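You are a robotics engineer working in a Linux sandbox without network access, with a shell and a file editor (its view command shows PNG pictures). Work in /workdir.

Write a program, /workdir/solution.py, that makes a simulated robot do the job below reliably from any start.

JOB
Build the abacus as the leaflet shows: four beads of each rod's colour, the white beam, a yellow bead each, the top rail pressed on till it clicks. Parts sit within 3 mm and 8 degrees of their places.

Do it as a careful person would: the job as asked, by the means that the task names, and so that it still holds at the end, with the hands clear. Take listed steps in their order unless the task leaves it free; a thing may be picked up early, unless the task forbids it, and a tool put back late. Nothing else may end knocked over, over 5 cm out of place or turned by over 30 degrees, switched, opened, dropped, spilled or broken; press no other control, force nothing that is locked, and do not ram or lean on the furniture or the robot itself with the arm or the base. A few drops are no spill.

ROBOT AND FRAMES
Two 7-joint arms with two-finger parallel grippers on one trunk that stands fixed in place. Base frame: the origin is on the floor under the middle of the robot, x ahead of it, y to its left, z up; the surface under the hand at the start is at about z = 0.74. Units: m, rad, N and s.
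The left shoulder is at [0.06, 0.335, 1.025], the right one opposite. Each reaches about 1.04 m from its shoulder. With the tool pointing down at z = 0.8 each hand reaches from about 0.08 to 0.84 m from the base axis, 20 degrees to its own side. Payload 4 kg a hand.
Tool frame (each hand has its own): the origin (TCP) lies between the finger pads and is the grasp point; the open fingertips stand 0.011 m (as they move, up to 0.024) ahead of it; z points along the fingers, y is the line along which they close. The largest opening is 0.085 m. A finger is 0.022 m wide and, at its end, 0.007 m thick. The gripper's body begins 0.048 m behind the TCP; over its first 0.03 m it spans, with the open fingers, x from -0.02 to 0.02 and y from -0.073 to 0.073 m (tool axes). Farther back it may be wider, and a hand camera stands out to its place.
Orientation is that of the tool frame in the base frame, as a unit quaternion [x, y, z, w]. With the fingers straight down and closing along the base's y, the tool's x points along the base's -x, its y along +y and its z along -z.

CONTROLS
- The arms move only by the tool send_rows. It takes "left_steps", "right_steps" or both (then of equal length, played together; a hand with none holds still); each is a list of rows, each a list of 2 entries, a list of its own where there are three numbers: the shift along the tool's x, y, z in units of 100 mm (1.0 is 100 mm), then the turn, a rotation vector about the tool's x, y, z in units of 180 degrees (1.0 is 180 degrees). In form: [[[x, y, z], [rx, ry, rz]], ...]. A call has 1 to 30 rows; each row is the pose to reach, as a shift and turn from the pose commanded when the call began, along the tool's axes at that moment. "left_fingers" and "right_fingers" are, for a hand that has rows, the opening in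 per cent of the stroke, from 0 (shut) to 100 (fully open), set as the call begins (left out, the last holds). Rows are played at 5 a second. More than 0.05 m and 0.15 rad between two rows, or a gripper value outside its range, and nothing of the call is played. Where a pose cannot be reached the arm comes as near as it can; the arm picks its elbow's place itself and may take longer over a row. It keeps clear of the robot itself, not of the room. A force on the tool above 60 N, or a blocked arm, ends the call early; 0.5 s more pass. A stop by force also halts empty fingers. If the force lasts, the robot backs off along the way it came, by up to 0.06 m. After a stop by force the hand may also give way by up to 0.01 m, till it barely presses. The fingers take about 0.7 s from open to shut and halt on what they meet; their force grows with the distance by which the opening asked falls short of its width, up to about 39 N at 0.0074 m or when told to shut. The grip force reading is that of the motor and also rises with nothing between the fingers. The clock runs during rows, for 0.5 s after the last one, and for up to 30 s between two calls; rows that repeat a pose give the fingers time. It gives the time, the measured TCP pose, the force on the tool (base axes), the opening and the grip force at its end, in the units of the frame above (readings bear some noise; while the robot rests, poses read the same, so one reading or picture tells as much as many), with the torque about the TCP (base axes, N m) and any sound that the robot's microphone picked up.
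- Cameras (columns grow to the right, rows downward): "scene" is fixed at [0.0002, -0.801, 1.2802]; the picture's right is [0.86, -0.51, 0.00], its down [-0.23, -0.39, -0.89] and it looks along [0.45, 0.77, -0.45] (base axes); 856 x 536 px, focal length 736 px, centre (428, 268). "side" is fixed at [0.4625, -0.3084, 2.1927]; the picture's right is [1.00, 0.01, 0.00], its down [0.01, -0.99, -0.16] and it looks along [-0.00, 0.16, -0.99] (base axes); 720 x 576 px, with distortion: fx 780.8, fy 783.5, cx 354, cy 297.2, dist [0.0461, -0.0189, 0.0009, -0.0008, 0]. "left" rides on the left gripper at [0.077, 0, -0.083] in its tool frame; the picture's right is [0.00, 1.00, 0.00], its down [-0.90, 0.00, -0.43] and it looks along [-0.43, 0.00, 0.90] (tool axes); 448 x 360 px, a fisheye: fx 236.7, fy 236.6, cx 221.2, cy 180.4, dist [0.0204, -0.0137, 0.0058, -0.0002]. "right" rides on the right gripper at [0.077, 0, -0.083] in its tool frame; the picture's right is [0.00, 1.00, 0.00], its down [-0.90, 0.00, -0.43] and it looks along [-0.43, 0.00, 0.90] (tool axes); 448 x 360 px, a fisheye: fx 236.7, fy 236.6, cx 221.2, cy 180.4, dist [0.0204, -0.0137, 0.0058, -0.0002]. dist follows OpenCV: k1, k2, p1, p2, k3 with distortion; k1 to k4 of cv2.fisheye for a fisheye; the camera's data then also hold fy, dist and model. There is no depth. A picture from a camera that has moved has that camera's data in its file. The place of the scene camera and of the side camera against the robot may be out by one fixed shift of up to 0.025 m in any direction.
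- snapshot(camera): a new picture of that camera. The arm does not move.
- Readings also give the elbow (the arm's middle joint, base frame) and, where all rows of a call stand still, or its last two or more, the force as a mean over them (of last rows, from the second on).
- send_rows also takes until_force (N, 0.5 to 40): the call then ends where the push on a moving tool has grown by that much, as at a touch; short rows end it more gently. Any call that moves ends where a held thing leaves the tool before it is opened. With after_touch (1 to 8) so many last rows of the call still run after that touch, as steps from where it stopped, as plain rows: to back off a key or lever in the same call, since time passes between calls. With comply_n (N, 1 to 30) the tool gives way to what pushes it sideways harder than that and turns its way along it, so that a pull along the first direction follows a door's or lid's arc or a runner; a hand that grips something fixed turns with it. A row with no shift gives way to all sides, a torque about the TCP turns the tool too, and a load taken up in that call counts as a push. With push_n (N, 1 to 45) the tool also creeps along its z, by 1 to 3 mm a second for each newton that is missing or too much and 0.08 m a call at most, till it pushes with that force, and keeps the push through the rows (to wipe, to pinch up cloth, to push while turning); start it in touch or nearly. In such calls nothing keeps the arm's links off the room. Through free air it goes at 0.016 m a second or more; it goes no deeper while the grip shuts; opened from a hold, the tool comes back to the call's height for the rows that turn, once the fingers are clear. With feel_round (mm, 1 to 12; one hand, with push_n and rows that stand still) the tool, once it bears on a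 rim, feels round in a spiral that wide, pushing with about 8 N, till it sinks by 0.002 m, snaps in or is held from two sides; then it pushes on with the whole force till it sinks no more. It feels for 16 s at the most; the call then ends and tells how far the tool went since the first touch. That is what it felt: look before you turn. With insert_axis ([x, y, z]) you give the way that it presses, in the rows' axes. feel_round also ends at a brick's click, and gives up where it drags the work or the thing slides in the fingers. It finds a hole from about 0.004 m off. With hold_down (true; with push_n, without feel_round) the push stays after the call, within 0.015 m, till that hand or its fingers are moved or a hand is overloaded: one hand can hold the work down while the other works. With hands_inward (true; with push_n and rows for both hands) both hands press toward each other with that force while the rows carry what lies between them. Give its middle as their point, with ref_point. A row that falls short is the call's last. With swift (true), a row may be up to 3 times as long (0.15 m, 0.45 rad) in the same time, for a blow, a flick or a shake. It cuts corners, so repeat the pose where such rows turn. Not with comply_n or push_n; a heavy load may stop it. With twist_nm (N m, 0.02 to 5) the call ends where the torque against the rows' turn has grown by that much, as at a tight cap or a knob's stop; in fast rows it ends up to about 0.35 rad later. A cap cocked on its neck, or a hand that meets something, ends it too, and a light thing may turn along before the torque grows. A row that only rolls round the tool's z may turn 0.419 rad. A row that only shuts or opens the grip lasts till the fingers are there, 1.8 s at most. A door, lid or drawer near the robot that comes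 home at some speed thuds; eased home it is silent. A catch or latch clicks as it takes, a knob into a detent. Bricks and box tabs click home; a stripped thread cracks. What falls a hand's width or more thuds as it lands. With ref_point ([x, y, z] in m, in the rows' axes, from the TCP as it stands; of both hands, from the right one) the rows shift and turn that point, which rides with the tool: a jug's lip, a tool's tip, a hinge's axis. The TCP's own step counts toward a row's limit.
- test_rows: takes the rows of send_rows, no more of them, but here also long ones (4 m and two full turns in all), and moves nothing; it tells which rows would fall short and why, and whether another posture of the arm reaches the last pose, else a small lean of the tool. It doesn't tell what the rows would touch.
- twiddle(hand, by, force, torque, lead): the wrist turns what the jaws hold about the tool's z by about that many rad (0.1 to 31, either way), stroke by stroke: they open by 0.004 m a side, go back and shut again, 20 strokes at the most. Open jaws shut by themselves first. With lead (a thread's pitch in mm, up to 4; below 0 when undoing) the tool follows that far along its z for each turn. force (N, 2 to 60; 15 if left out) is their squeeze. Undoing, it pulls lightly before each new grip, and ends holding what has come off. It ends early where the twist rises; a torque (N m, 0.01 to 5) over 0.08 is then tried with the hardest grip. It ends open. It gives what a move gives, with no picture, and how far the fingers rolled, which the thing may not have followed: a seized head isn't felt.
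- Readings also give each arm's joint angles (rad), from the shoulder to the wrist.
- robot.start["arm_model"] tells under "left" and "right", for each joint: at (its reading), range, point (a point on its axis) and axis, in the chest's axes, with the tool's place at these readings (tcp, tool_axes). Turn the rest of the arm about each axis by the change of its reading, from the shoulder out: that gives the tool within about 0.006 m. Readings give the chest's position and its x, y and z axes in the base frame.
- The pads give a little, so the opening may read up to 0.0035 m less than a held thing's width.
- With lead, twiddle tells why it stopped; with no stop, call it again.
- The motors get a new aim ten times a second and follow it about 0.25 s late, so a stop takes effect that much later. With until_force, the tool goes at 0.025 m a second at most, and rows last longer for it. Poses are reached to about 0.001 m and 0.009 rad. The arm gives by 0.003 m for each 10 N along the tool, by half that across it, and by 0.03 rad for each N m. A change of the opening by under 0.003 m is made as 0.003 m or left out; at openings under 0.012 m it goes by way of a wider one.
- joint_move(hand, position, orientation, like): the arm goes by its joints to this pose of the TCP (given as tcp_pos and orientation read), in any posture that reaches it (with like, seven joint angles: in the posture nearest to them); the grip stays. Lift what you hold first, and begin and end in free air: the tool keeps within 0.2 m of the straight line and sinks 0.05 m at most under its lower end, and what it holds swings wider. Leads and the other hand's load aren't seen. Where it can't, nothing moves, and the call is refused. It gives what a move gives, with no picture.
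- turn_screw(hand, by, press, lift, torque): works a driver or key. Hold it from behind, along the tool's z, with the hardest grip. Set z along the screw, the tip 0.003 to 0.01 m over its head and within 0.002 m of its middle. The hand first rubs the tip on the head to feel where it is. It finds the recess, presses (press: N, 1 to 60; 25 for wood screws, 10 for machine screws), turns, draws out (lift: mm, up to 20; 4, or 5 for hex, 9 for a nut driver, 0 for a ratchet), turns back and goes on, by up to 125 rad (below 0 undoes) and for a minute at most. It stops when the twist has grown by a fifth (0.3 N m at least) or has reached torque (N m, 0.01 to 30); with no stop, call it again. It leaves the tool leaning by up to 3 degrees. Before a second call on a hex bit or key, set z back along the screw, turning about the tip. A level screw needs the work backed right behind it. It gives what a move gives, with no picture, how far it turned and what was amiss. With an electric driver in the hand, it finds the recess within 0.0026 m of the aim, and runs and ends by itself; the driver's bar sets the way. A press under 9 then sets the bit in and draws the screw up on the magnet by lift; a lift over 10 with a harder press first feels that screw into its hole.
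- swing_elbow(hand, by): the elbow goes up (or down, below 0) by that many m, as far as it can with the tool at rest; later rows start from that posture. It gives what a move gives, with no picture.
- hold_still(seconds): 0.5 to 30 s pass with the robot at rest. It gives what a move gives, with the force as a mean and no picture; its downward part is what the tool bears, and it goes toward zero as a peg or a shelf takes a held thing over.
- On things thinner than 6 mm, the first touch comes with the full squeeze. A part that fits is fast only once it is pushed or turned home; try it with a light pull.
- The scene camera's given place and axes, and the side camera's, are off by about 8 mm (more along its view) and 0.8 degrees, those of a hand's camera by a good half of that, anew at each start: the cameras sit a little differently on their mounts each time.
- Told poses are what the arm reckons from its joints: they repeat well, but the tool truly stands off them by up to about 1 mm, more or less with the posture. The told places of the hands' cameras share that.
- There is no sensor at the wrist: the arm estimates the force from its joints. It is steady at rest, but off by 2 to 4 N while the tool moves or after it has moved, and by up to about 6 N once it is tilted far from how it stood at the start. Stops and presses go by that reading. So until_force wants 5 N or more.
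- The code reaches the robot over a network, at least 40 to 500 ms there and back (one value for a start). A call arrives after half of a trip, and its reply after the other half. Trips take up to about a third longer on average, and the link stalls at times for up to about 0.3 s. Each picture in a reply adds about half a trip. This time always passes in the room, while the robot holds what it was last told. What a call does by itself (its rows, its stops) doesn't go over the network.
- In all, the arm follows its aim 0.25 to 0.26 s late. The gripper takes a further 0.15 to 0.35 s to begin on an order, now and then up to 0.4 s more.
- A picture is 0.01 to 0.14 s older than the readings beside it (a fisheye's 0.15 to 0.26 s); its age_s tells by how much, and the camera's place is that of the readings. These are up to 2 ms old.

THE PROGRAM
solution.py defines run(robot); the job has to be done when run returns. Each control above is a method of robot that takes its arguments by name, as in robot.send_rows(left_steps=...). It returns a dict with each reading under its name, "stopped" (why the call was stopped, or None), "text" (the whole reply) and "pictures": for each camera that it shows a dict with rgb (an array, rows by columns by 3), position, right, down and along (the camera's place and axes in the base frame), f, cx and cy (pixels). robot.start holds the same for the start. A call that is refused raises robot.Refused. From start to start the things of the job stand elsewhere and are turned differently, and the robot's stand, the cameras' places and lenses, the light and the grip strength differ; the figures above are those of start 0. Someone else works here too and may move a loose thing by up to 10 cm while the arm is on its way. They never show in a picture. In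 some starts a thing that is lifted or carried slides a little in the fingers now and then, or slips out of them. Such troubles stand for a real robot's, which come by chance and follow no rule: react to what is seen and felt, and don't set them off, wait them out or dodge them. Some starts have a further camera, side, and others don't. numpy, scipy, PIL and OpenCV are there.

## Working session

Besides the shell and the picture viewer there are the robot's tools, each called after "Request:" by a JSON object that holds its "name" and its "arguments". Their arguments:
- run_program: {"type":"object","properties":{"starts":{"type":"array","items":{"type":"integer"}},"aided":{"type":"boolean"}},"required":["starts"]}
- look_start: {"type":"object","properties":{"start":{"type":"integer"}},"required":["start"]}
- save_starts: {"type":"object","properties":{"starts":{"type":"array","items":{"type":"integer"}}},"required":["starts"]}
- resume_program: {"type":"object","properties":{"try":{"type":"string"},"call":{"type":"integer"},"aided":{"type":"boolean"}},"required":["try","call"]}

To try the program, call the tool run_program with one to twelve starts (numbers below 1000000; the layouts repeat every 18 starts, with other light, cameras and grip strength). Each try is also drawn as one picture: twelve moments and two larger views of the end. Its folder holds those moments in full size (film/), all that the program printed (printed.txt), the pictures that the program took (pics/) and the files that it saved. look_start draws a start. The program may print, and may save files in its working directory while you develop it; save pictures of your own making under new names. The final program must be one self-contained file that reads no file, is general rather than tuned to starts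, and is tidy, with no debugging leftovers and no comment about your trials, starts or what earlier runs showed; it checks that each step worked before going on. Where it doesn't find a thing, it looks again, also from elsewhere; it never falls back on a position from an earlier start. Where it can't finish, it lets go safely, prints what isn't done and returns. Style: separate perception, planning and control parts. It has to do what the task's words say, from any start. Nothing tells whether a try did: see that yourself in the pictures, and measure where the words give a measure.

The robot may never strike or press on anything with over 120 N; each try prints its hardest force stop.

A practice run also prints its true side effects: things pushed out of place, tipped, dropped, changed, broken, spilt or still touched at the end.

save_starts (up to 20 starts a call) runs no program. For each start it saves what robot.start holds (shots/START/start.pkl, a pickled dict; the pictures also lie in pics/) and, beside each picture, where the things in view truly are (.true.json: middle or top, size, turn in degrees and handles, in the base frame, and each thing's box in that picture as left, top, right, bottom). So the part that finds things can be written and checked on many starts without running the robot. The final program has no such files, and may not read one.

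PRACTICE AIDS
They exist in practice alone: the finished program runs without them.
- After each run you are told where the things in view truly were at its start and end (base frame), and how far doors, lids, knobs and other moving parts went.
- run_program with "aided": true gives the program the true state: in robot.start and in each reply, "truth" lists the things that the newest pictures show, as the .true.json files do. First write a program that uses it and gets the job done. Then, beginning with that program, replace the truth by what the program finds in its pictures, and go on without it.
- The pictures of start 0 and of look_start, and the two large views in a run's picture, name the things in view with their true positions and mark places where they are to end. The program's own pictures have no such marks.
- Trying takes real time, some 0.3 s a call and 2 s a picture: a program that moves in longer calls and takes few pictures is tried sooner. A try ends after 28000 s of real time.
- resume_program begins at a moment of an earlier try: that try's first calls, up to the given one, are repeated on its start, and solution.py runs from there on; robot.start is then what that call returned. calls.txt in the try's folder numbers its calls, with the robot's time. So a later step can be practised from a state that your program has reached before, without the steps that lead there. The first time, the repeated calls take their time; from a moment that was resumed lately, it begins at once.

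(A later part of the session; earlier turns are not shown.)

```bash
cd /workdir && ls -la . src dev runs && cat src/10_geometry.py src/20_models.py
```

```text
.:
total 36
drwxr-xr-x  8 agent agent 4096 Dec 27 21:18 .
drwxr-xr-x 22 root  root  4096 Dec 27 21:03 ..
drwxr-xr-x  2 agent agent 4096 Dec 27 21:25 dev
drwxr-xr-x  2 agent agent 4096 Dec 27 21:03 pics
drwxr-xr-x  5 agent agent 4096 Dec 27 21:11 runs
drwxr-xr-x 40 agent agent 4096 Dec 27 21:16 shots
-rw-r--r--  1 agent agent 3731 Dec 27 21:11 solution.py
drwxr-xr-x  2 agent agent 4096 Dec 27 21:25 src
drwxr-xr-x  3 agent agent 4096 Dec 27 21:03 start0

dev:
total 21040
drwxr-xr-x 2 agent agent    4096 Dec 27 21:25 .
drwxr-xr-x 8 agent agent    4096 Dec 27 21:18 ..
-rw-r--r-- 1 agent agent 1321265 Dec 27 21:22 a.png
-rw-r--r-- 1 agent agent 1698289 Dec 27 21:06 b.png
-rw-r--r-- 1 agent agent    4284 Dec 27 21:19 cal3.pkl
-rw-r--r-- 1 agent agent    4284 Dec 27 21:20 cal3b.pkl
-rw-r--r-- 1 agent agent     917 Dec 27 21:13 dls.py
-rw-r--r-- 1 agent agent    1807 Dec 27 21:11 explore_base.py
-rw-r--r-- 1 agent agent    2326 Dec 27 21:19 geofit.py
-rw-r--r-- 1 agent agent     690 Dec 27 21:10 kin.py
-rw-r--r-- 1 agent agent    1308 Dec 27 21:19 lib.py
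-rw-r--r-- 1 agent agent 2706149 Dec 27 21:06 m_scene0.png
-rw-r--r-- 1 agent agent 2680299 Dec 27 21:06 m_scene1.png
-rw-r--r-- 1 agent agent 2579611 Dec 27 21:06 m_scene2.png
-rw-r--r-- 1 agent agent 3646506 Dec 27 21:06 m_side0.png
-rw-r--r-- 1 agent agent 3292042 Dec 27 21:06 m_side1.png
-rw-r--r-- 1 agent agent 3518579 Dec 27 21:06 m_side2.png
-rw-r--r-- 1 agent agent    1077 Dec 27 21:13 ortho.py
-rw-r--r-- 1 agent agent     466 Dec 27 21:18 t1.py
-rw-r--r-- 1 agent agent    1274 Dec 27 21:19 t2.py
-rw-r--r-- 1 agent agent    1422 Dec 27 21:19 t3.py
-rw-r--r-- 1 agent agent    1477 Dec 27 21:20 t4.py
-rw-r--r-- 1 agent agent    1045 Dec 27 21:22 t5.py
-rw-r--r-- 1 agent agent    1706 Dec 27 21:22 t6.py
-rw-r--r-- 1 agent agent    1064 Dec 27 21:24 t7.py
-rw-r--r-- 1 agent agent     994 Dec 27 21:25 t8.py
-rw-r--r-- 1 agent agent     477 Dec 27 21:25 t9.py

runs:
total 20
drwxr-xr-x 5 agent agent 4096 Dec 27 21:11 .
drwxr-xr-x 8 agent agent 4096 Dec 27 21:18 ..
drwxr-xr-x 4 agent agent 4096 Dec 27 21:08 002_start2
drwxr-xr-x 4 agent agent 4096 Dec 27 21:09 003_start2
drwxr-xr-x 4 agent agent 4096 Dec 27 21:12 004_start3

src:
total 48
drwxr-xr-x 2 agent agent  4096 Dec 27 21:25 .
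drwxr-xr-x 8 agent agent  4096 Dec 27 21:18 ..
-rw-r--r-- 1 agent agent  5372 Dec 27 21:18 10_geometry.py
-rw-r--r-- 1 agent agent  2691 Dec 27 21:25 20_models.py
-rw-r--r-- 1 agent agent 14559 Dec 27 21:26 30_fit.py
-rw-r--r-- 1 agent agent  9258 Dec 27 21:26 40_search.py
"""Builds the school abacus with two arms and their hand cameras.

Geometry    frames, convex solids and the models of the parts
Perception  finds the parts by colour and fits their outlines to the pictures
Planning    arm kinematics, clearances, grips and paths
Control     moves, grips and the steps of the leaflet, each with its check
"""
import itertools

import cv2
import numpy as np
from scipy import ndimage
from scipy.spatial import ConvexHull
from scipy.spatial.transform import Rotation

# ============================================================================
# Geometry
# ============================================================================

MM = 0.001
DEG = np.pi / 180
UP = np.array([0.0, 0.0, 1.0])


def unit(v):
    v = np.asarray(v, float)
    return v / np.maximum(np.linalg.norm(v, axis=-1, keepdims=True), 1e-12)


def turn(rotvec):
    """The rotation matrix of a rotation vector."""
    return cv2.Rodrigues(np.asarray(rotvec, float).reshape(3, 1))[0]


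def rotvec(matrix):
    return Rotation.from_matrix(matrix).as_rotvec()


def turn_between(a, b):
    """The smallest rotation that takes direction a to direction b."""
    a, b = unit(a), unit(b)
    axis = np.cross(a, b)
    return turn(unit(axis) * np.arctan2(np.linalg.norm(axis), a @ b))


def angle_between(a, b):
    return float(np.arccos(np.clip(unit(a) @ unit(b), -1, 1)))


def frame(place=(0, 0, 0), axes=None):
    """A pose as a 4 x 4 matrix."""
    pose = np.eye(4)
    pose[:3, 3] = place
    if axes is not None:
        pose[:3, :3] = axes
    return pose


def upright(place, yaw=0.0):
    return frame(place, turn(UP * yaw))


def inverse(pose):
    return frame(-pose[:3, :3].T @ pose[:3, 3], pose[:3, :3].T)


def shifted(pose, shift):
    return frame(pose[:3, 3] + shift, pose[:3, :3])


def apply(pose, points):
    return np.asarray(points, float) @ pose[:3, :3].T + pose[:3, 3]


def yaw_of(pose):
    return float(np.arctan2(pose[1, 0], pose[0, 0]))


def tilt_of(pose):
    return angle_between(pose[:3, 2], UP)


def wrap(angle):
    return (angle + np.pi) % (2 * np.pi) - np.pi


def flat_distance(a, b):
    return float(np.hypot(a[0] - b[0], a[1] - b[1]))


class Solid:
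    """A convex solid of one paint. A mark is a flat patch on another solid."""

    def __init__(self, corners, paint=None, mark=False):
        self.corners = np.asarray(corners, float)
        self.paint, self.mark = paint, mark
        hull = ConvexHull(self.corners)
        self.planes, face = np.unique(hull.equations.round(7), axis=0, return_inverse=True)
        face = face.ravel()
        edges = [(face[i], face[j], *np.delete(hull.simplices[i], k))
                 for i, row in enumerate(hull.neighbors) for k, j in enumerate(row)
                 if face[i] < face[j]]
        self.edges = np.array(edges)
        self.low, self.high = self.corners.min(0), self.corners.max(0)
        self.middle = (self.low + self.high) / 2
        self.radius = np.linalg.norm(self.corners - self.middle, axis=1).max()

    def outline(self, eye, spacing):
        """Points on the outline seen from eye, its direction there and the length each stands for.

        The spacing is an angle at the eye.
        """
        facing = self.planes[:, :3] @ eye + self.planes[:, 3] > 0
        rim = self.edges[facing[self.edges[:, 0]] != facing[self.edges[:, 1]]]
        a, b = self.corners[rim[:, 2]], self.corners[rim[:, 3]]
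        span = np.linalg.norm(unit(a - eye) - unit(b - eye), axis=1) / spacing
        count = np.maximum(1, span.round().astype(int))
        edge = np.repeat(np.arange(len(rim)), count)
        part = (np.arange(len(edge)) - (np.cumsum(count) - count)[edge] + 0.5) / count[edge]
        return a[edge] + (b - a)[edge] * part[:, None], unit(b - a)[edge], (span / count)[edge]

    def hides(self, eye, points, grow=0.0):
        """Which points lie behind this solid as seen from eye."""
        ways = points - eye
        near = np.linalg.norm(np.cross(unit(ways), self.middle - eye), axis=1) < self.radius + 2 * abs(grow)
        hidden = np.zeros(len(points), bool)
        rate = ways[near] @ self.planes[:, :3].T
        rate[np.abs(rate) < 1e-12] = 1e-12
        reach = (grow - self.planes[:, :3] @ eye - self.planes[:, 3]) / rate
        enter = np.where(rate < 0, reach, 0).max(1, initial=0)
        leave = np.where(rate > 0, reach, 1).min(1, initial=1)
        hidden[near] = enter < leave
        return hidden

    def distance(self, points):
        """The distance of points from the box round this solid, negative inside."""
        out = np.maximum(self.low - points, points - self.high)
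        return np.linalg.norm(np.maximum(out, 0), axis=-1) + np.minimum(out.max(-1), 0)


def box(low, high, paint=None):
    return Solid(np.array(list(itertools.product(*zip(low, high)))) * MM, paint)


def lathe(x, y, profile, paint=None, sides=32, mark=False):
    """A solid of revolution about the upright through (x, y); the profile lists (radius, z) in mm."""
    angles = np.arange(sides) * 2 * np.pi / sides
    fill = 2 / (1 + np.cos(np.pi / sides))
    return Solid(np.array([(x + r * fill * np.cos(a), y + r * fill * np.sin(a), z)
                           for r, z in profile for a in angles]) * MM, paint, mark)


def spot(x, y, z, radius, paint):
    return lathe(x, y, [(radius, z), (radius, z + 0.02)], paint, 24, mark=True)


# The robot's hand.

CAMERA_IN_TOOL = frame((0.0768, 0, -0.0826), np.array([[0, 1, 0], [-0.9028, 0, -0.4301], [-0.4301, 0, 0.9028]]).T)
FISHEYE_CIRCLE = 1.04
STROKE = 0.085
GAMMA = 2.2
OUTLINE_STEP = 2.0
EDGE_NOISE = 1.0
MOUNT_SPREAD = np.array([5 * MM] * 3 + [0.6 * DEG] * 3)
TOLD_SPREAD = np.array([0.5 * MM] * 3 + [0.1 * DEG] * 3)


def fingertip(opening):
    """How far the fingertips stand ahead of the tool's origin at that opening."""
    return np.sqrt(0.0571 ** 2 - (opening / 2 - 0.005) ** 2) - 0.032


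def hand_screen(opening):
    """The parts of a hand that its own camera sees."""
    half, tip = opening / 2 / MM, fingertip(opening) / MM
    solids = [box((-38, -45, -140), (24, 45, -47))]
    for side in (-1, 1):
        pad = [(x, side * y, z) for x in (-11, 11) for y, z in
               ((half, tip), (half + 7, tip), (half, tip - 38), (half + 14, tip - 38))]
        links = [(x, side * y, z) for x in (-20, 20) for y, z in
                 ((half + 1, tip - 40), (half + 32, tip - 40), (half + 33, tip - 50), (5, -75), (72, -80))]
        solids += [Solid(np.array(pad) * MM), Solid(np.array(links) * MM)]
    return solids


# The parts, in mm. A bead's, the beam's and the rail's origin is its middle; that of the others is on the table.

TABLE_Z = 0.74
BOARD_THICKNESS = 8 * MM
BEAD_RADIUS, BEAD_HEIGHT = 18 * MM, 18 * MM
BAR_LENGTH, BAR_WIDTH = 202 * MM, 26 * MM
BEAM_HEIGHT, RAIL_HEIGHT = 12 * MM, 18 * MM
PLATE_TOP, POST_TOP, ROD_TOP, DOWEL_TOP = 25 * MM, 114 * MM, 167 * MM, 168 * MM
RODS, DOWELS = (-45, 0, 45), (-88, 88)
DOT_SIDE = -29
ROD_COLOURS = ("red", "blue", "green")
BEAD_COLOURS = ROD_COLOURS + ("yellow",)

BEAD = {colour: [lathe(0, 0, [(9.5, -9), (18, -4), (18, 4), (9.5, 9)], colour, 40)] for colour in BEAD_COLOURS}
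BEAM = ([box((-101, -13, -6), (101, 13, 5.9)), box((-101, -13, 5.9), (101, 13, 6), "white")]
        + [spot(x, 0, 6, 3.5, "hole") for x in RODS] + [spot(x, 0, 6, 5.5, "hole") for x in DOWELS])
RAIL = [box((-100.8, -12.8, -8.8), (100.8, 12.8, 8.8), "wood")]
BOARD = [box((-150, -125, 2), (150, 125, 8), "board")]
LEAFLET_LEAN = 31 * DEG
LEAFLET = [box((0, -210, 0), (2, 210, 297), "white")]


def base_solids(dots=()):
    solids = [box((-104.8, -39.8, 3), (104.8, 39.8, 25), "wood")]
    for x in DOWELS:
        solids += [box((x - 10.7, -12.7, 25), (x + 10.7, 12.7, 113.8), "wood"),
                   lathe(x, 0, [(5, 113.8), (5, 166), (3.5, 168)], "wood", 20)]
    solids += [lathe(x, 0, [(3, 25), (3, 164.5), (2, 166.5)], "steel", 16) for x in RODS]
    return solids + [spot(x, DOT_SIDE, 25, 6.7, colour) for x, colour in zip(RODS, dots)]


TABLE_AREA = (0.16, 1.08), (-0.7, 0.7)
HALF_TURN = np.arange(-90, 90, 4) * DEG
```

```bash
cd /workdir && cat src/30_fit.py src/40_search.py
```

```text
# ============================================================================
# Perception
# ============================================================================

def ramp(value, zero, one):
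    return np.clip((value - zero) / (one - zero), 0, 1)


class Mount:
    """How a camera truly sits against its told place, in its own axes."""

    def __init__(self):
        self.pose = np.eye(4)


class View:
    """One picture with its lens and its place. The screen holds solids that ride with the camera."""

    def __init__(self, picture, mount, screen=()):
        self.rgb = np.asarray(picture["rgb"], np.float32)
        self.light = (self.rgb / 255) ** GAMMA
        self.height, self.width = self.rgb.shape[:2]
        axes = np.array([picture["right"], picture["down"], picture["along"]], float).T
        self.told = frame(picture["position"], Rotation.from_matrix(axes).as_matrix())
        self.mount, self.screen = mount, screen
        self.error = np.eye(4)
        self.focal = np.array([picture["f"], picture.get("fy", picture["f"])], float)
        self.centre = np.array([picture["cx"], picture["cy"]], float)
        self.fisheye = picture.get("model") == "fisheye"
        self.dist = np.array(picture.get("dist", np.zeros(5)), float)
        self._paints = None

    @property
    def pose(self):
        return self.told @ self.mount.pose @ self.error

    @property
    def eye(self):
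        return self.pose[:3, 3]

    def lens(self, points):
        """Pixels of points given in the camera's axes."""
        x, y, z = points[..., 0], points[..., 1], points[..., 2]
        k = self.dist
        if self.fisheye:
            r = np.maximum(np.hypot(x, y), 1e-9)
            t = np.minimum(np.arctan2(r, z), 1.5)
            scale = t * (1 + t ** 2 * (k[0] + t ** 2 * (k[1] + t ** 2 * (k[2] + t ** 2 * k[3])))) / r
            flat = np.stack([x * scale, y * scale], -1)
        else:
            x, y = x / np.maximum(z, 1e-3), y / np.maximum(z, 1e-3)
            r2 = np.minimum(x * x + y * y, 1.0)
            scale = 1 + r2 * (k[0] + r2 * (k[1] + r2 * k[4]))
            flat = np.stack([x * scale + 2 * k[2] * x * y + k[3] * (r2 + 2 * x * x),
                             y * scale + k[2] * (r2 + 2 * y * y) + 2 * k[3] * x * y], -1)
        return flat * self.focal + self.centre

    def project(self, points):
        return self.lens(apply(inverse(self.pose), points))

    def rays(self, pixels):
        """Unit directions of pixels in the base frame."""
        flat = ((np.asarray(pixels, float).reshape(-1, 2) - self.centre) / self.focal)[:, None]
        undo = cv2.fisheye.undistortPoints if self.fisheye else cv2.undistortPoints
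        flat = undo(flat, np.eye(3), self.dist).reshape(-1, 2)
        return unit(np.c_[flat, np.ones(len(flat))]) @ self.pose[:3, :3].T

    def on_level(self, pixels, z):
        """Where the rays of pixels meet the level z; far away for those that do not."""
        rays = self.rays(pixels)
        return self.eye + rays * ((z - self.eye[2]) / np.minimum(rays[:, 2], -0.02))[:, None]

    def inside(self, pixels, margin=4):
        u, v = pixels[..., 0], pixels[..., 1]
        ok = (u > margin) & (v > margin) & (u < self.width - 1 - margin) & (v < self.height - 1 - margin)
        if self.fisheye:
            ok &= np.hypot(u - self.centre[0], v - self.centre[1]) < FISHEYE_CIRCLE * self.focal[0] - margin
        return ok

    def sees(self, points, margin=4):
        """Which points are in the picture and not behind the camera's own hand."""
        seen = self.inside(self.project(points), margin)
        if self.screen:
            tool = inverse(self.told @ inverse(CAMERA_IN_TOOL))
            eye, local = apply(tool, self.eye), apply(tool, points)
            for solid in self.screen:
                seen[seen] = ~solid.hides(eye, local[seen], 1.5 * MM)
        return seen

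    def paint(self, name):
        """For each pixel, from 0 to 1, how much it looks like that paint."""
        if self._paints is None:
            self._paints = classify(self.rgb)
        return self._paints[name]


def classify(rgb):
    """Maps that rise by about 1 from a paint's surroundings to the paint itself."""
    smooth = cv2.GaussianBlur(rgb, (0, 0), 0.7)
    hue, sat, value = cv2.split(cv2.cvtColor(smooth / 255, cv2.COLOR_RGB2HSV))
    hue = np.where(hue > 300, hue - 360, hue)
    table = ramp(hue, 38, 48) * ramp(hue, 185, 175) * ramp(sat, 0.36, 0.3) * ramp(sat, 0.03, 0.06)
    bare = value[(table > 0.5) & (value > 0.25)]
    value = value / (np.median(bare) if len(bare) > 2000 else 0.5)
    lit = ramp(value, 0.15, 0.3)
    paints = {
        "red": ramp(hue, -25, -15) * ramp(hue, 13, 9) * ramp(sat, 0.35, 0.5) * ramp(value, 0.25, 0.4),
        "yellow": ramp(hue, 34, 39) * ramp(hue, 62, 55) * ramp(sat, 0.5, 0.66) * lit,
        "green": ramp(hue, 80, 100) * ramp(hue, 170, 155) * ramp(sat, 0.27, 0.38) * lit,
        "blue": ramp(hue, 208, 215) * ramp(hue, 255, 245) * ramp(sat, 0.38, 0.52) * lit,
        "brown": (ramp(hue, -15, 0) * ramp(hue, 40, 30) * ramp(sat, 0.12, 0.22) * ramp(sat, 0.8, 0.7)
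                  * ramp(value - (28 - hue).clip(0, 10) * 0.06, 0.95, 0.75) * ramp(value, 0.1, 0.2)),
        "board": (ramp(hue, 23, 27) * ramp(hue, 47, 42) * ramp(sat, 0.25, 0.32) * ramp(sat, 0.68, 0.62)
                  * ramp(value, 0.6, 0.8)),
        "table": table * ramp(value, 0.35, 0.5),
        "paper": ramp(value * (1 - sat), 0.8, 1.3),
        "white": np.log(smooth[..., 2] + 10) / 0.3,
        "hole": -np.log(smooth.max(2) + 10) / 0.4,
    }
    paints["wood"] = 0.7 * paints["brown"] - np.log(smooth[..., 1] + 10) / 0.7
    return {name: share.astype(np.float32) for name, share in paints.items()}


def sample(image, pixels):
    """The image's values at any array of pixels."""
    flat = np.ascontiguousarray(pixels, np.float32).reshape(-1, 2)
    rows = -(-len(flat) // 1024)
    grid = np.zeros((max(rows, 1) * 1024, 2), np.float32)
    grid[:len(flat)] = flat
    values = cv2.remap(image, grid.reshape(-1, 1024, 2), None, cv2.INTER_LINEAR, borderMode=cv2.BORDER_REPLICATE)
    return values.reshape((-1,) + image.shape[2:])[:len(flat)].reshape(pixels.shape[:-1] + image.shape[2:])


class Body:
    """A rigid thing: its solids, its pose and how far that is trusted before a fit."""

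    def __init__(self, name, solids, pose):
        self.name, self.solids, self.pose = name, solids, pose
        self.prior, self.spread = pose, np.array([0.02] * 3 + [0.5] * 3)

    @property
    def place(self):
        return self.pose[:3, 3]

    def expect(self, across, height, tilt, yaw, pose=None):
        """Sets the pose that a fit starts from and by how much it may be out."""
        self.prior = self.pose = self.pose if pose is None else pose
        self.spread = np.array([across, across, height, tilt, tilt, yaw])
        return self

    def hides(self, eye, points, grow=0.0, but=None):
        back = inverse(self.pose)
        eye, points = apply(back, eye), apply(back, points)
        hidden = np.zeros(len(points), bool)
        for solid in self.solids:
            if solid is not but and not solid.mark:
                hidden |= solid.hides(eye, points, grow)
        return hidden


class Trace:
    """Where the outline of a body is found in one view, within reach pixels of where it should be."""

    def __init__(self, view, body, others, reach):
        self.view, self.body = view, body
        self._lay_out(others)
        if len(self.points):
            self._search(reach)

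    def _lay_out(self, others):
        view, body = self.view, self.body
        eye = apply(inverse(body.pose), view.eye)
        parts = []
        for index, solid in enumerate(body.solids):
            if solid.paint is None:
                continue
            points, ways, lengths = solid.outline(eye, OUTLINE_STEP / view.focal[0])
            outward = np.cross(ways, points - eye)
            outward *= np.sign(np.sum(outward * (points - solid.middle), axis=1))[:, None]
            free = ~body.hides(view.eye, apply(body.pose, points), -0.1 * MM, but=solid)
            parts.append(np.c_[points, unit(outward), ways, lengths, np.full(len(points), index)][free])
        rows = np.concatenate(parts)
        rows = rows[view.sees(apply(body.pose, rows[:, :3]))]
        for other in others:
            if other is not body and len(rows):
                rows = rows[~other.hides(view.eye, apply(body.pose, rows[:, :3]), 1.0 * MM)]
        self.points, self.lengths, self.solid = rows[:, :3], rows[:, 9], rows[:, 10].astype(int)
        self.pixels, outer, ahead = (view.project(apply(body.pose, self.points + 0.1 * MM * step))
                                     for step in (0, rows[:, 3:6], rows[:, 6:9]))
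        self.normals = unit(ahead - self.pixels)[:, ::-1] * [1, -1]
        self.normals *= np.sign(np.sum(self.normals * (outer - self.pixels), axis=1))[:, None]
        self.offsets, self.strengths = np.zeros(len(rows)), np.zeros(len(rows))

    def _search(self, reach):
        gap = 3
        steps = np.arange(-round(2 * reach) - gap, round(2 * reach) + gap + 1) * 0.5
        lines = self.pixels[:, None] + self.normals[:, None] * steps[:, None]
        beside = (self.normals[:, ::-1] * [1, -1])[:, None]
        colour = sum(sample(self.view.light, lines + k * beside) for k in (-1, 0, 1)) / 3
        colour *= 255 / GAMMA * (colour.mean(axis=(1, 2), keepdims=True) + 0.005) ** (1 / GAMMA - 1)
        share = np.zeros(lines.shape[:2], np.float32)
        for index in np.unique(self.solid):
            mine = self.solid == index
            paint = self.body.solids[index].paint
            share[mine] = -0.1 * steps if paint == "steel" else sample(self.view.paint(paint), lines[mine])
        change = np.linalg.norm(colour[:, 2:] - colour[:, :-2], axis=2)[:, gap - 1:1 - gap]
        leaving = (share[:, :-2 * gap] - share[:, 2 * gap:]).clip(0, 1)
        steps = steps[gap:-gap]
        peak = np.zeros(change.shape, bool)
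        peak[:, 1:-1] = (change[:, 1:-1] >= change[:, :-2]) & (change[:, 1:-1] > change[:, 2:])
        strength = peak * ramp(change, 3, 14) * leaving
        best = (strength * np.sqrt(change) * np.exp(-0.5 * (steps / reach) ** 2)).argmax(1).clip(1, len(steps) - 2)
        row = np.arange(len(best))
        before, at, after = change[row, best - 1], change[row, best], change[row, best + 1]
        self.offsets = steps[best] + (0.25 * (before - after) / np.minimum(before - 2 * at + after, -1e-6)).clip(-0.25, 0.25)
        self.strengths = strength[row, best]

    def equations(self):
        """The pixel residuals, and their slopes for the body's and for the camera's six freedoms."""
        camera = self.view.pose
        world = apply(self.body.pose, self.points)
        local = apply(inverse(camera), world)
        pixels = self.view.lens(local)
        slope = np.stack([np.sum((self.view.lens(local + step) - pixels) * self.normals, axis=1)
                          for step in np.eye(3) * 1e-6], 1) / 1e-6
        outer = slope @ camera[:3, :3].T
        residual = np.sum((pixels - self.pixels) * self.normals, axis=1) - self.offsets
        return (residual, np.c_[outer, np.cross(world - self.body.place, outer)],
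                -np.c_[slope, np.cross(local, slope)])

    def match(self):
        """The length of outline in pixels that should show, and the length that does."""
        found = (self.strengths > 0.15) & (np.abs(self.offsets) < 1.0)
        return OUTLINE_STEP * np.array([self.lengths.sum(), self.lengths[found].sum()])


def fit(bodies, views, others=(), reaches=(6, 4, 2.5, 1.5, 1.5), calibrate=False):
    """Moves the bodies till their outlines lie on the pictures' edges.

    With calibrate, the cameras' mounts and the small error of each told place are fitted too.
    """
    mounts = list({id(view.mount): view.mount for view in views}.values()) if calibrate else []
    unknowns = list(bodies) + mounts + (list(views) if calibrate else [])
    slot = {id(thing): np.arange(6 * i, 6 * i + 6) for i, thing in enumerate(unknowns)}
    screens = list(bodies) + list(others)
    for reach in reaches:
        traces = [Trace(view, body, screens, reach) for view in views for body in bodies]
        traces = [trace for trace in traces if trace.strengths.sum() > 2]
        for _ in range(3):
            normal, pull = np.zeros((6 * len(unknowns),) * 2), np.zeros(6 * len(unknowns))

            def add(index, slopes, residual, weight):
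                normal[np.ix_(index, index)] += slopes.T @ (slopes * weight[:, None])
                pull[index] -= slopes.T @ (residual * weight)

            def hold(thing, shift, axes, spread):
                add(slot[id(thing)], np.eye(6), np.r_[shift, rotvec(axes)], 1 / spread ** 2)

            for trace in traces:
                residual, of_body, of_camera = trace.equations()
                weight = trace.strengths * trace.lengths / (1 + (residual / (0.3 * reach)) ** 2) / EDGE_NOISE ** 2
                if calibrate:
                    index = np.r_[slot[id(trace.body)], slot[id(trace.view.mount)], slot[id(trace.view)]]
                    add(index, np.c_[of_body, of_camera, of_camera], residual, weight)
                else:
                    add(slot[id(trace.body)], of_body, residual, weight)
            for body in bodies:
                hold(body, body.place - body.prior[:3, 3], body.pose[:3, :3] @ body.prior[:3, :3].T, body.spread)
            for mount in mounts:
                hold(mount, mount.pose[:3, 3], mount.pose[:3, :3], MOUNT_SPREAD)
            for view in views if calibrate else ():
                hold(view, view.error[:3, 3], view.error[:3, :3], TOLD_SPREAD)
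            step = np.linalg.solve(normal, pull)
            for body in bodies:
                shift, spin = step[slot[id(body)]].reshape(2, 3)
                body.pose = frame(body.place + shift, turn(spin) @ body.pose[:3, :3])
            for mount in mounts:
                shift, spin = step[slot[id(mount)]].reshape(2, 3)
                mount.pose = mount.pose @ frame(shift, turn(spin))
            for view in views if calibrate else ():
                shift, spin = step[slot[id(view)]].reshape(2, 3)
                view.error = view.error @ frame(shift, turn(spin))


def match(body, views, others=()):
    """How many pixels of a body's outline should show in the views, and the share of them that does."""
    due, found = sum((Trace(view, body, others, 2.0).match() for view in views), np.zeros(2))
    return due, found / max(due, 1.0)


class Floorplan:
    """The views laid onto one level of the room, cell by cell."""

    def __init__(self, views, z, area, cell, hiders=()):
        (x0, x1), (y0, y1) = area
        self.z, self.cell = z, cell
        self.xs, self.ys = np.arange(x0, x1, cell), np.arange(y0, y1, cell)
        self.shape = len(self.xs), len(self.ys)
        points = np.stack([*np.meshgrid(self.xs, self.ys, indexing="ij"), np.full(self.shape, z)], -1).reshape(-1, 3)
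        self.layers = []
        for view in views:
            steep = -unit(points - view.eye)[:, 2]
            seen = steep > 0.4
            seen[seen] = view.sees(points[seen])
            for body in hiders:
                seen[seen] = ~body.hides(view.eye, points[seen], 2 * MM)
            self.layers.append((view, view.project(points), (seen * steep ** 4).reshape(self.shape)))
        self.weight = sum(weight for _, _, weight in self.layers)
        self.seen = (self.weight > 0).astype(np.float32)

    def paint(self, name):
        total = sum(sample(view.paint(name), pixels).reshape(self.shape) * weight
                    for view, pixels, weight in self.layers)
        return (total / np.maximum(self.weight, 1e-9)).astype(np.float32)

    def peaks(self, name, pattern, size, yaws, count, apart):
        """The best (contrast, place, yaw) of a pattern that gives the masks of a thing and of its surroundings."""
        paint = self.paint(name)
        steps = np.arange(-int(size / self.cell), int(size / self.cell) + 1) * self.cell
        dx, dy = np.meshgrid(steps, steps, indexing="ij")
        scores = []
        for yaw in yaws:
            means, shown = [], True
            for mask in pattern(dx * np.cos(yaw) + dy * np.sin(yaw), dy * np.cos(yaw) - dx * np.sin(yaw)):
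                kernel = (mask / mask.sum()).astype(np.float32)
                total, share = (cv2.filter2D(image, -1, kernel, borderType=cv2.BORDER_CONSTANT)
                                for image in (paint, self.seen))
                means.append(total / np.maximum(share, 0.01))
                shown = shown & (share > 0.5)
            scores.append(np.where(shown, means[0] - means[1], 0))
        best, which = np.max(scores, 0), np.argmax(scores, 0)
        found = []
        while len(found) < count and best.max() > 0.2:
            i, j = np.unravel_index(best.argmax(), self.shape)
            found.append((best[i, j], np.array([self.xs[i], self.ys[j], self.z]), yaws[which[i, j]]))
            best[np.hypot(*np.meshgrid(self.xs - self.xs[i], self.ys - self.ys[j], indexing="ij")) < apart] = 0
        return found


def rectangle(length, width, rim):
    def pattern(x, y):
        out = np.maximum(np.abs(x) - length / 2, np.abs(y) - width / 2)
        return out < -2 * MM, (out > 4 * MM) & (out < 4 * MM + rim)
    return pattern


def disc(x, y):
    r = np.hypot(x, y)
    return (r > 6 * MM) & (r < 16 * MM), (r > 25 * MM) & (r < 33 * MM)


def leaflet_foot(x, y):
    return ((x > 0) & (x < 0.014) & (np.abs(y) < 0.21),
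            (x > -0.02) & (x < 0.014) & (np.abs(y) < 0.24) & ((x < -0.004) | (np.abs(y) > 0.215)))


def around(place, radius):
    return (place[0] - radius, place[0] + radius), (place[1] - radius, place[1] + radius)


def nearest(views, place, count):
    """The views that show a place best."""
    showing = [view for view in views if view.sees(place[None], 10)[0]]
    return sorted(showing, key=lambda view: np.linalg.norm(view.eye - place))[:count]


def best_fitted(guesses, views, others, least, reaches=(10, 7, 4, 2.5, 1.5)):
    """Fits each guess and gives the one that the pictures bear out best, if any does well enough."""
    scored = []
    for body in guesses:
        showing = nearest(views, body.place, 5)
        if showing:
            fit([body], showing, others, reaches)
            due, share = match(body, showing, others)
            if due > 30 and share >= least:
                scored.append((share, body))
    return max(scored, key=lambda pair: pair[0])[1] if scored else None


def read_dots(pose, views, others):
    """The colours of the three dots by the rods, and how clearly the faintest of them shows."""
    blank = Body("base", base_solids(), pose)
    colours, clearness = [], []
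    for x in RODS:
        point = apply(pose, np.array([[x * MM, DOT_SIDE * MM, PLATE_TOP + MM]]))
        shares = [[sample(view.paint(colour), view.project(point))[0] for colour in ROD_COLOURS] for view in views
                  if view.sees(point)[0] and not any(body.hides(view.eye, point)[0] for body in [blank, *others])]
        shares = np.mean(shares, axis=0) if shares else np.zeros(3)
        colours.append(ROD_COLOURS[shares.argmax()])
        clearness.append(shares.max())
    return tuple(colours), min(clearness) if len(set(colours)) == 3 else 0.0


def find_base(views, table_z, others):
    """The empty base and the colours of its rods, or None."""
    plan = Floorplan(views, table_z + PLATE_TOP, TABLE_AREA, 4 * MM)
    for _, place, yaw in plan.peaks("brown", rectangle(0.21, 0.08, 0.02), 0.14, HALF_TURN, 5, 0.05):
        guess = Body("base", base_solids(), upright(place - UP * PLATE_TOP, yaw)).expect(0.02, 3 * MM, 0.2 * DEG, 0.2)
        base = best_fitted([guess], views, others, 0.35, (12, 9, 6, 4, 2.5, 2))
        if base is None:
            continue
        poses = [base.pose, base.pose @ upright((0, 0, 0), np.pi)]
        (colours, clearness), pose = max(((read_dots(pose, views, others), pose) for pose in poses),
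                                         key=lambda pair: pair[0][1])
        if clearness > 0.15:
            return Body("base", base_solids(colours), pose), colours
    return None


def find_leaflet(views, table_z):
    plan = Floorplan(views, table_z + 5 * MM, ((0.6, 1.1), TABLE_AREA[1]), 4 * MM)
    lean = frame(axes=turn((0, LEAFLET_LEAN, 0)))
    guesses = [Body("leaflet", LEAFLET, upright(place, yaw) @ lean).expect(0.02, 2 * MM, 0.5 * DEG, 0.1)
               for _, place, yaw in plan.peaks("paper", leaflet_foot, 0.25, np.arange(-20, 21, 2) * DEG, 4, 0.05)]
    return best_fitted(guesses, views, (), 0.35)


def find_boards(views, table_z):
    plan = Floorplan(views, table_z + BOARD_THICKNESS, TABLE_AREA, 6 * MM)
    boards = []
    for contrast, place, yaw in plan.peaks("board", rectangle(0.3, 0.25, 0.02), 0.23, HALF_TURN, 2, 0.25):
        if contrast > 0.35:
            guess = Body("board", BOARD, upright(place - UP * BOARD_THICKNESS, yaw)).expect(0.01, MM, 0.05 * DEG, 0.1)
            boards.append(best_fitted([guess], views, (), 0.2) or guess.expect(0.01, MM, 0.05 * DEG, 0.1, guess.prior))
    return boards


def find_wall(views, table_z):
    """The y of the table's left edge, where the wall stands."""
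    plan = Floorplan(views, table_z, ((0.3, 0.8), (0.3, 0.9)), 5 * MM)
    table = ndimage.uniform_filter(plan.paint("table"), 3) > 0.5
    ends = [plan.ys[np.flatnonzero(row)[-1]] for row in table if row.any()]
    return float(np.percentile(ends, 30)) if ends else None


def find_bar(name, views, table_z, others, area=None):
    """The beam or the rail where it lies, or None."""
    solids, height, paint = (BEAM, BEAM_HEIGHT, "paper") if name == "beam" else (RAIL, RAIL_HEIGHT, "brown")
    tall = [body for body in others if body.name in ("base", "leaflet")]
    plan = Floorplan(views, table_z + 4 * MM + height, area or TABLE_AREA, 3 * MM, tall)
    guesses = [Body(name, solids, upright(place - UP * height / 2, yaw)).expect(0.015, 6 * MM, 2 * DEG, 0.1)
               for _, place, yaw in plan.peaks(paint, rectangle(BAR_LENGTH, BAR_WIDTH, 0.012), 0.125, HALF_TURN, 4, 0.06)]
    return best_fitted(guesses, views, others, 0.5)


def settle_bead(bead, views, others):
    """Fits a bead as lying flat, and as leaning each way where that does not suit the pictures."""
    start = bead.place
    trials = []
    for lean in [None, *np.arange(0, 360, 60) * DEG]:
        axes = np.eye(3) if lean is None else turn(np.array([np.cos(lean), np.sin(lean), 0]) * 28 * DEG)
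        bead.expect(8 * MM, 5 * MM, 15 * DEG, 1.0, frame(start, axes))
        fit([bead], views, others, (7, 4, 2.5, 1.5) if lean is None else (4, 3, 2, 1.5))
        due, share = match(bead, views, others)
        trials.append((share if due > 30 else 0.0, bead.pose))
        if lean is None:
            start = bead.place
            if share > 0.85 and tilt_of(bead.pose) < 6 * DEG:
                break
    share, bead.pose = max(trials, key=lambda pair: pair[0])
    return share


def find_beads(views, table_z, others, area=None):
    """The loose beads that the views show."""
    tall = [body for body in others if body.name in ("base", "leaflet")]
    plan = Floorplan(views, table_z + 0.014, area or TABLE_AREA, 3 * MM, tall)
    beads = [Body(colour, BEAD[colour], frame(place)) for colour in BEAD_COLOURS
             for contrast, place, _ in plan.peaks(colour, disc, 0.035, [0.0], 7, 0.03) if contrast > 0.3]
    found = []
    for bead in beads:
        showing = nearest(views, bead.place, 5)
        if showing and settle_bead(bead, showing, others) > 0.45 and bead.place[2] < table_z + 0.05:
            if all(np.linalg.norm(bead.place - other.place) > 0.015 for other in found):
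                found.append(bead)
    return found
```

```bash
cd /workdir && cat dev/lib.py dev/kin.py dev/dls.py dev/explore_base.py dev/t8.py
```

```text
import pickle,glob,json,time,sys
for _f in sorted(glob.glob('/workdir/src/[1-8]*.py')): exec(compile(open(_f).read(),_f,'exec'))
np.set_printoptions(precision=2,suppress=True,linewidth=200)
def overlay(view,bodies,others=(),S=3,reach=2.0,crop=None):
    im=cv2.resize(view.rgb[...,::-1].clip(0,255).astype('uint8'),None,fx=S,fy=S,interpolation=cv2.INTER_CUBIC)
    for b in bodies:
        t=Trace(view,b,list(bodies)+list(others),reach)
        for p,n,o,s in zip(t.pixels,t.normals,t.offsets,t.strengths):
            q=(p+0.5)*S-0.5
            cv2.circle(im,tuple(np.round(q*16).astype(int)),14,(0,255,0) if s>0.15 and abs(o)<1 else ((0,200,255) if s>0.15 else (255,0,255)),-1,cv2.LINE_AA,4)
    if crop: im=im[crop[1]*S:crop[3]*S,crop[0]*S:crop[2]*S]
    return im
def tile(ims,n,path='/workdir/dev/a.png'):
    h=max(i.shape[0] for i in ims);w=max(i.shape[1] for i in ims)
    ims=[np.pad(i,((0,h-i.shape[0]),(0,w-i.shape[1]),(0,0))) for i in ims]
    while len(ims)%n: ims.append(np.zeros_like(ims[0]))
    cv2.imwrite(path,np.vstack([np.hstack(ims[i:i+n]) for i in range(0,len(ims),n)]))
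def truth(start):
    th={}
    for f in glob.glob(f'/workdir/shots/{start%18}/pics/*.true.json'):
        for t in json.load(open(f))['things']: th[(t['name'],tuple(t['centre']))]=t
    return list(th.values())
import numpy as np,pickle
from scipy.spatial.transform import Rotation as Rot
s=pickle.load(open('shots/2/start.pkl','rb'))
def fk(m,q):
    R=np.eye(3);t=np.zeros(3);pts=[];ax=[]
    for i in range(7):
        p=np.array(m['point'][i]);a=np.array(m['axis'][i]);a=a/np.linalg.norm(a)
        pts.append(R@p+t);ax.append(R@a)
        Ri=Rot.from_rotvec(a*(q[i]-m['at'][i])).as_matrix()
        t=t+R@(p-Ri@p);R=R@Ri
    return R@np.array(m['tcp'])+t,R@np.array(m['tool_axes']).T,np.array(pts),np.array(ax)
if __name__=='__main__':
  np.set_printoptions(precision=4,suppress=True)
  for h in ('left','right'):
    p,R,pts,ax=fk(s['arm_model'][h],np.zeros(7))
    print(h,p,R,pts,ax,sep='\n')
import sys;sys.path.insert(0,'dev')
from kin import *
L=[l[1] for l in pickle.load(open('runs/004_start3/log.pkl','rb')) if l[0]=='go']
s=pickle.load(open('shots/3/start.pkl','rb'))
np.set_printoptions(precision=3,suppress=True,linewidth=200)
h='right';m=s['arm_model'][h];ch=np.array([0,0,1.0248])
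prev=s
for r in L[1:]:
    q=np.array(prev[h+'_joint angles']);p0,R0,_,_=fk(m,q)
    p1=np.array(r[h+'_tcp_pos'])-ch;R1=Rot.from_quat(r[h+'_orientation']).as_matrix()
    w=Rot.from_matrix(R0.T@R1).as_rotvec()
    for t in np.linspace(0,1,40)[1:]:
        pt=p0+t*(p1-p0);Rt=R0@Rot.from_rotvec(w*t).as_matrix()
        for k in range(2):
            p,R,P,A=fk(m,q);J=np.vstack([np.cross(A,p-P).T,A.T])
            e=np.r_[pt-p,Rot.from_matrix(Rt@R.T).as_rotvec()]
            q=q+J.T@np.linalg.solve(J@J.T+1e-6*np.eye(6),e)
    print(q-np.array(r[h+'_joint angles']),r[h+'_elbow'],r[h+'_joint angles'][2])
    prev=r
import numpy as np, pickle, time
from scipy.spatial.transform import Rotation as Rot
LOG=[]
def pose(r,h): return np.array(r[h+'_tcp_pos']), Rot.from_quat(r[h+'_orientation']).as_matrix()
def down(yaw,tilt=0.,lean=0.,az=0.):
    yaw,tilt,lean,az=np.radians([yaw,tilt,lean,az])
    L=Rot.from_rotvec(lean*np.array([np.sin(az),-np.cos(az),0])).as_matrix()
    return L@Rot.from_euler('z',yaw).as_matrix()@np.diag([-1.,1,-1])@Rot.from_euler('y',tilt).as_matrix()
class B:
    def __init__(s,robot): s.r=robot; s.last=robot.start
    def go(s,h,p,R,step=0.04,**kw):
        p0,R0=pose(s.last,h)
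        d=R0.T@(np.array(p)-p0); w=Rot.from_matrix(R0.T@R).as_rotvec()
        n=int(max(1,np.ceil(np.linalg.norm(d)/step),np.ceil(np.linalg.norm(w)/0.14)))
        rows=[[list(d*k/n*10),list(w*k/n/np.pi)] for k in range(1,n+1)]
        rows+= [rows[-1]]
        s.last=s.r.send_rows(**{h+'_steps':rows},**kw)
        p1,R1=pose(s.last,h)
        print('go',h,s.last['clock'],np.round((p1-p)*1000,1),np.round(Rot.from_matrix(R.T@R1).as_rotvec(),3),s.last['stopped'],s.last[h+'_joint angles'],s.last[h+'_force'],s.last[h+'_width'],s.last[h+'_grasp_force'],[k for k in s.last if 'sound' in k or 'hear' in k])
        LOG.append(('go',s.last))
    def grip(s,h,pc,n=5):
        s.last=s.r.send_rows(**{h+'_steps':[[[0,0,0],[0,0,0]]]*n,h+'_fingers':pc})
        print('grip',pc,s.last[h+'_width'],s.last[h+'_grasp_force'],s.last[h+'_force'],[l for l in s.last['text'].split('\n') if not l.startswith(('left','right','chest'))])
        LOG.append(('grip',s.last))
    def snap(s,c,tag=''):
        r=s.r.snapshot(camera=c); LOG.append(('snap',r,s.last,tag))
    def look(s,h,p,R,tag=''):
        s.go(h,p,R); s.snap(h,tag)
def run(robot):
    try: main(B(robot),robot)
    finally: pickle.dump(LOG,open('log.pkl','wb'))
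exec(open('dev/lib.py').read())
L=[l for l in pickle.load(open('runs/004_start3/log.pkl','rb')) if l[0]=='snap'][:25]
M=Mount();scr=hand_screen(0.085)
V=[View(l[1]['pictures']['right'],M,scr) for l in L]
V=[V[i] for i in (0,1,4,10,13,14,17,20,22)]
t=time.time()
def T(n):
    global t;print(n,round(time.time()-t,2));t=time.time()
lf=find_leaflet(V,0.74);T('leaf');print(lf.place*1000,match(lf,V))
b,col=find_base(V,0.74,[lf]);T('base');print(b.place*1000,yaw_of(b.pose)/DEG,col,match(b,V))
bo=find_boards(V,0.74);T('boards');print([(x.place*1000,match(x,V)) for x in bo])
print(find_wall(V,0.74))
for n in ('beam','rail'):
    x=find_bar(n,V,0.74,[b,lf]);T(n);print(x.place*1000,yaw_of(x.pose)/DEG,match(x,V))
B=find_beads(V,0.74,[b,lf]);T('beads')
for x in B:
    tr=min([t_ for t_ in truth(3) if t_['name'].startswith(x.name)],key=lambda t_:np.linalg.norm(t_['centre']-x.place))
    print(x.name,(x.place-tr['centre'])*1000,round(tilt_of(x.pose)/DEG),tr['tilt'],np.array(match(x,V,[b,lf])))
```

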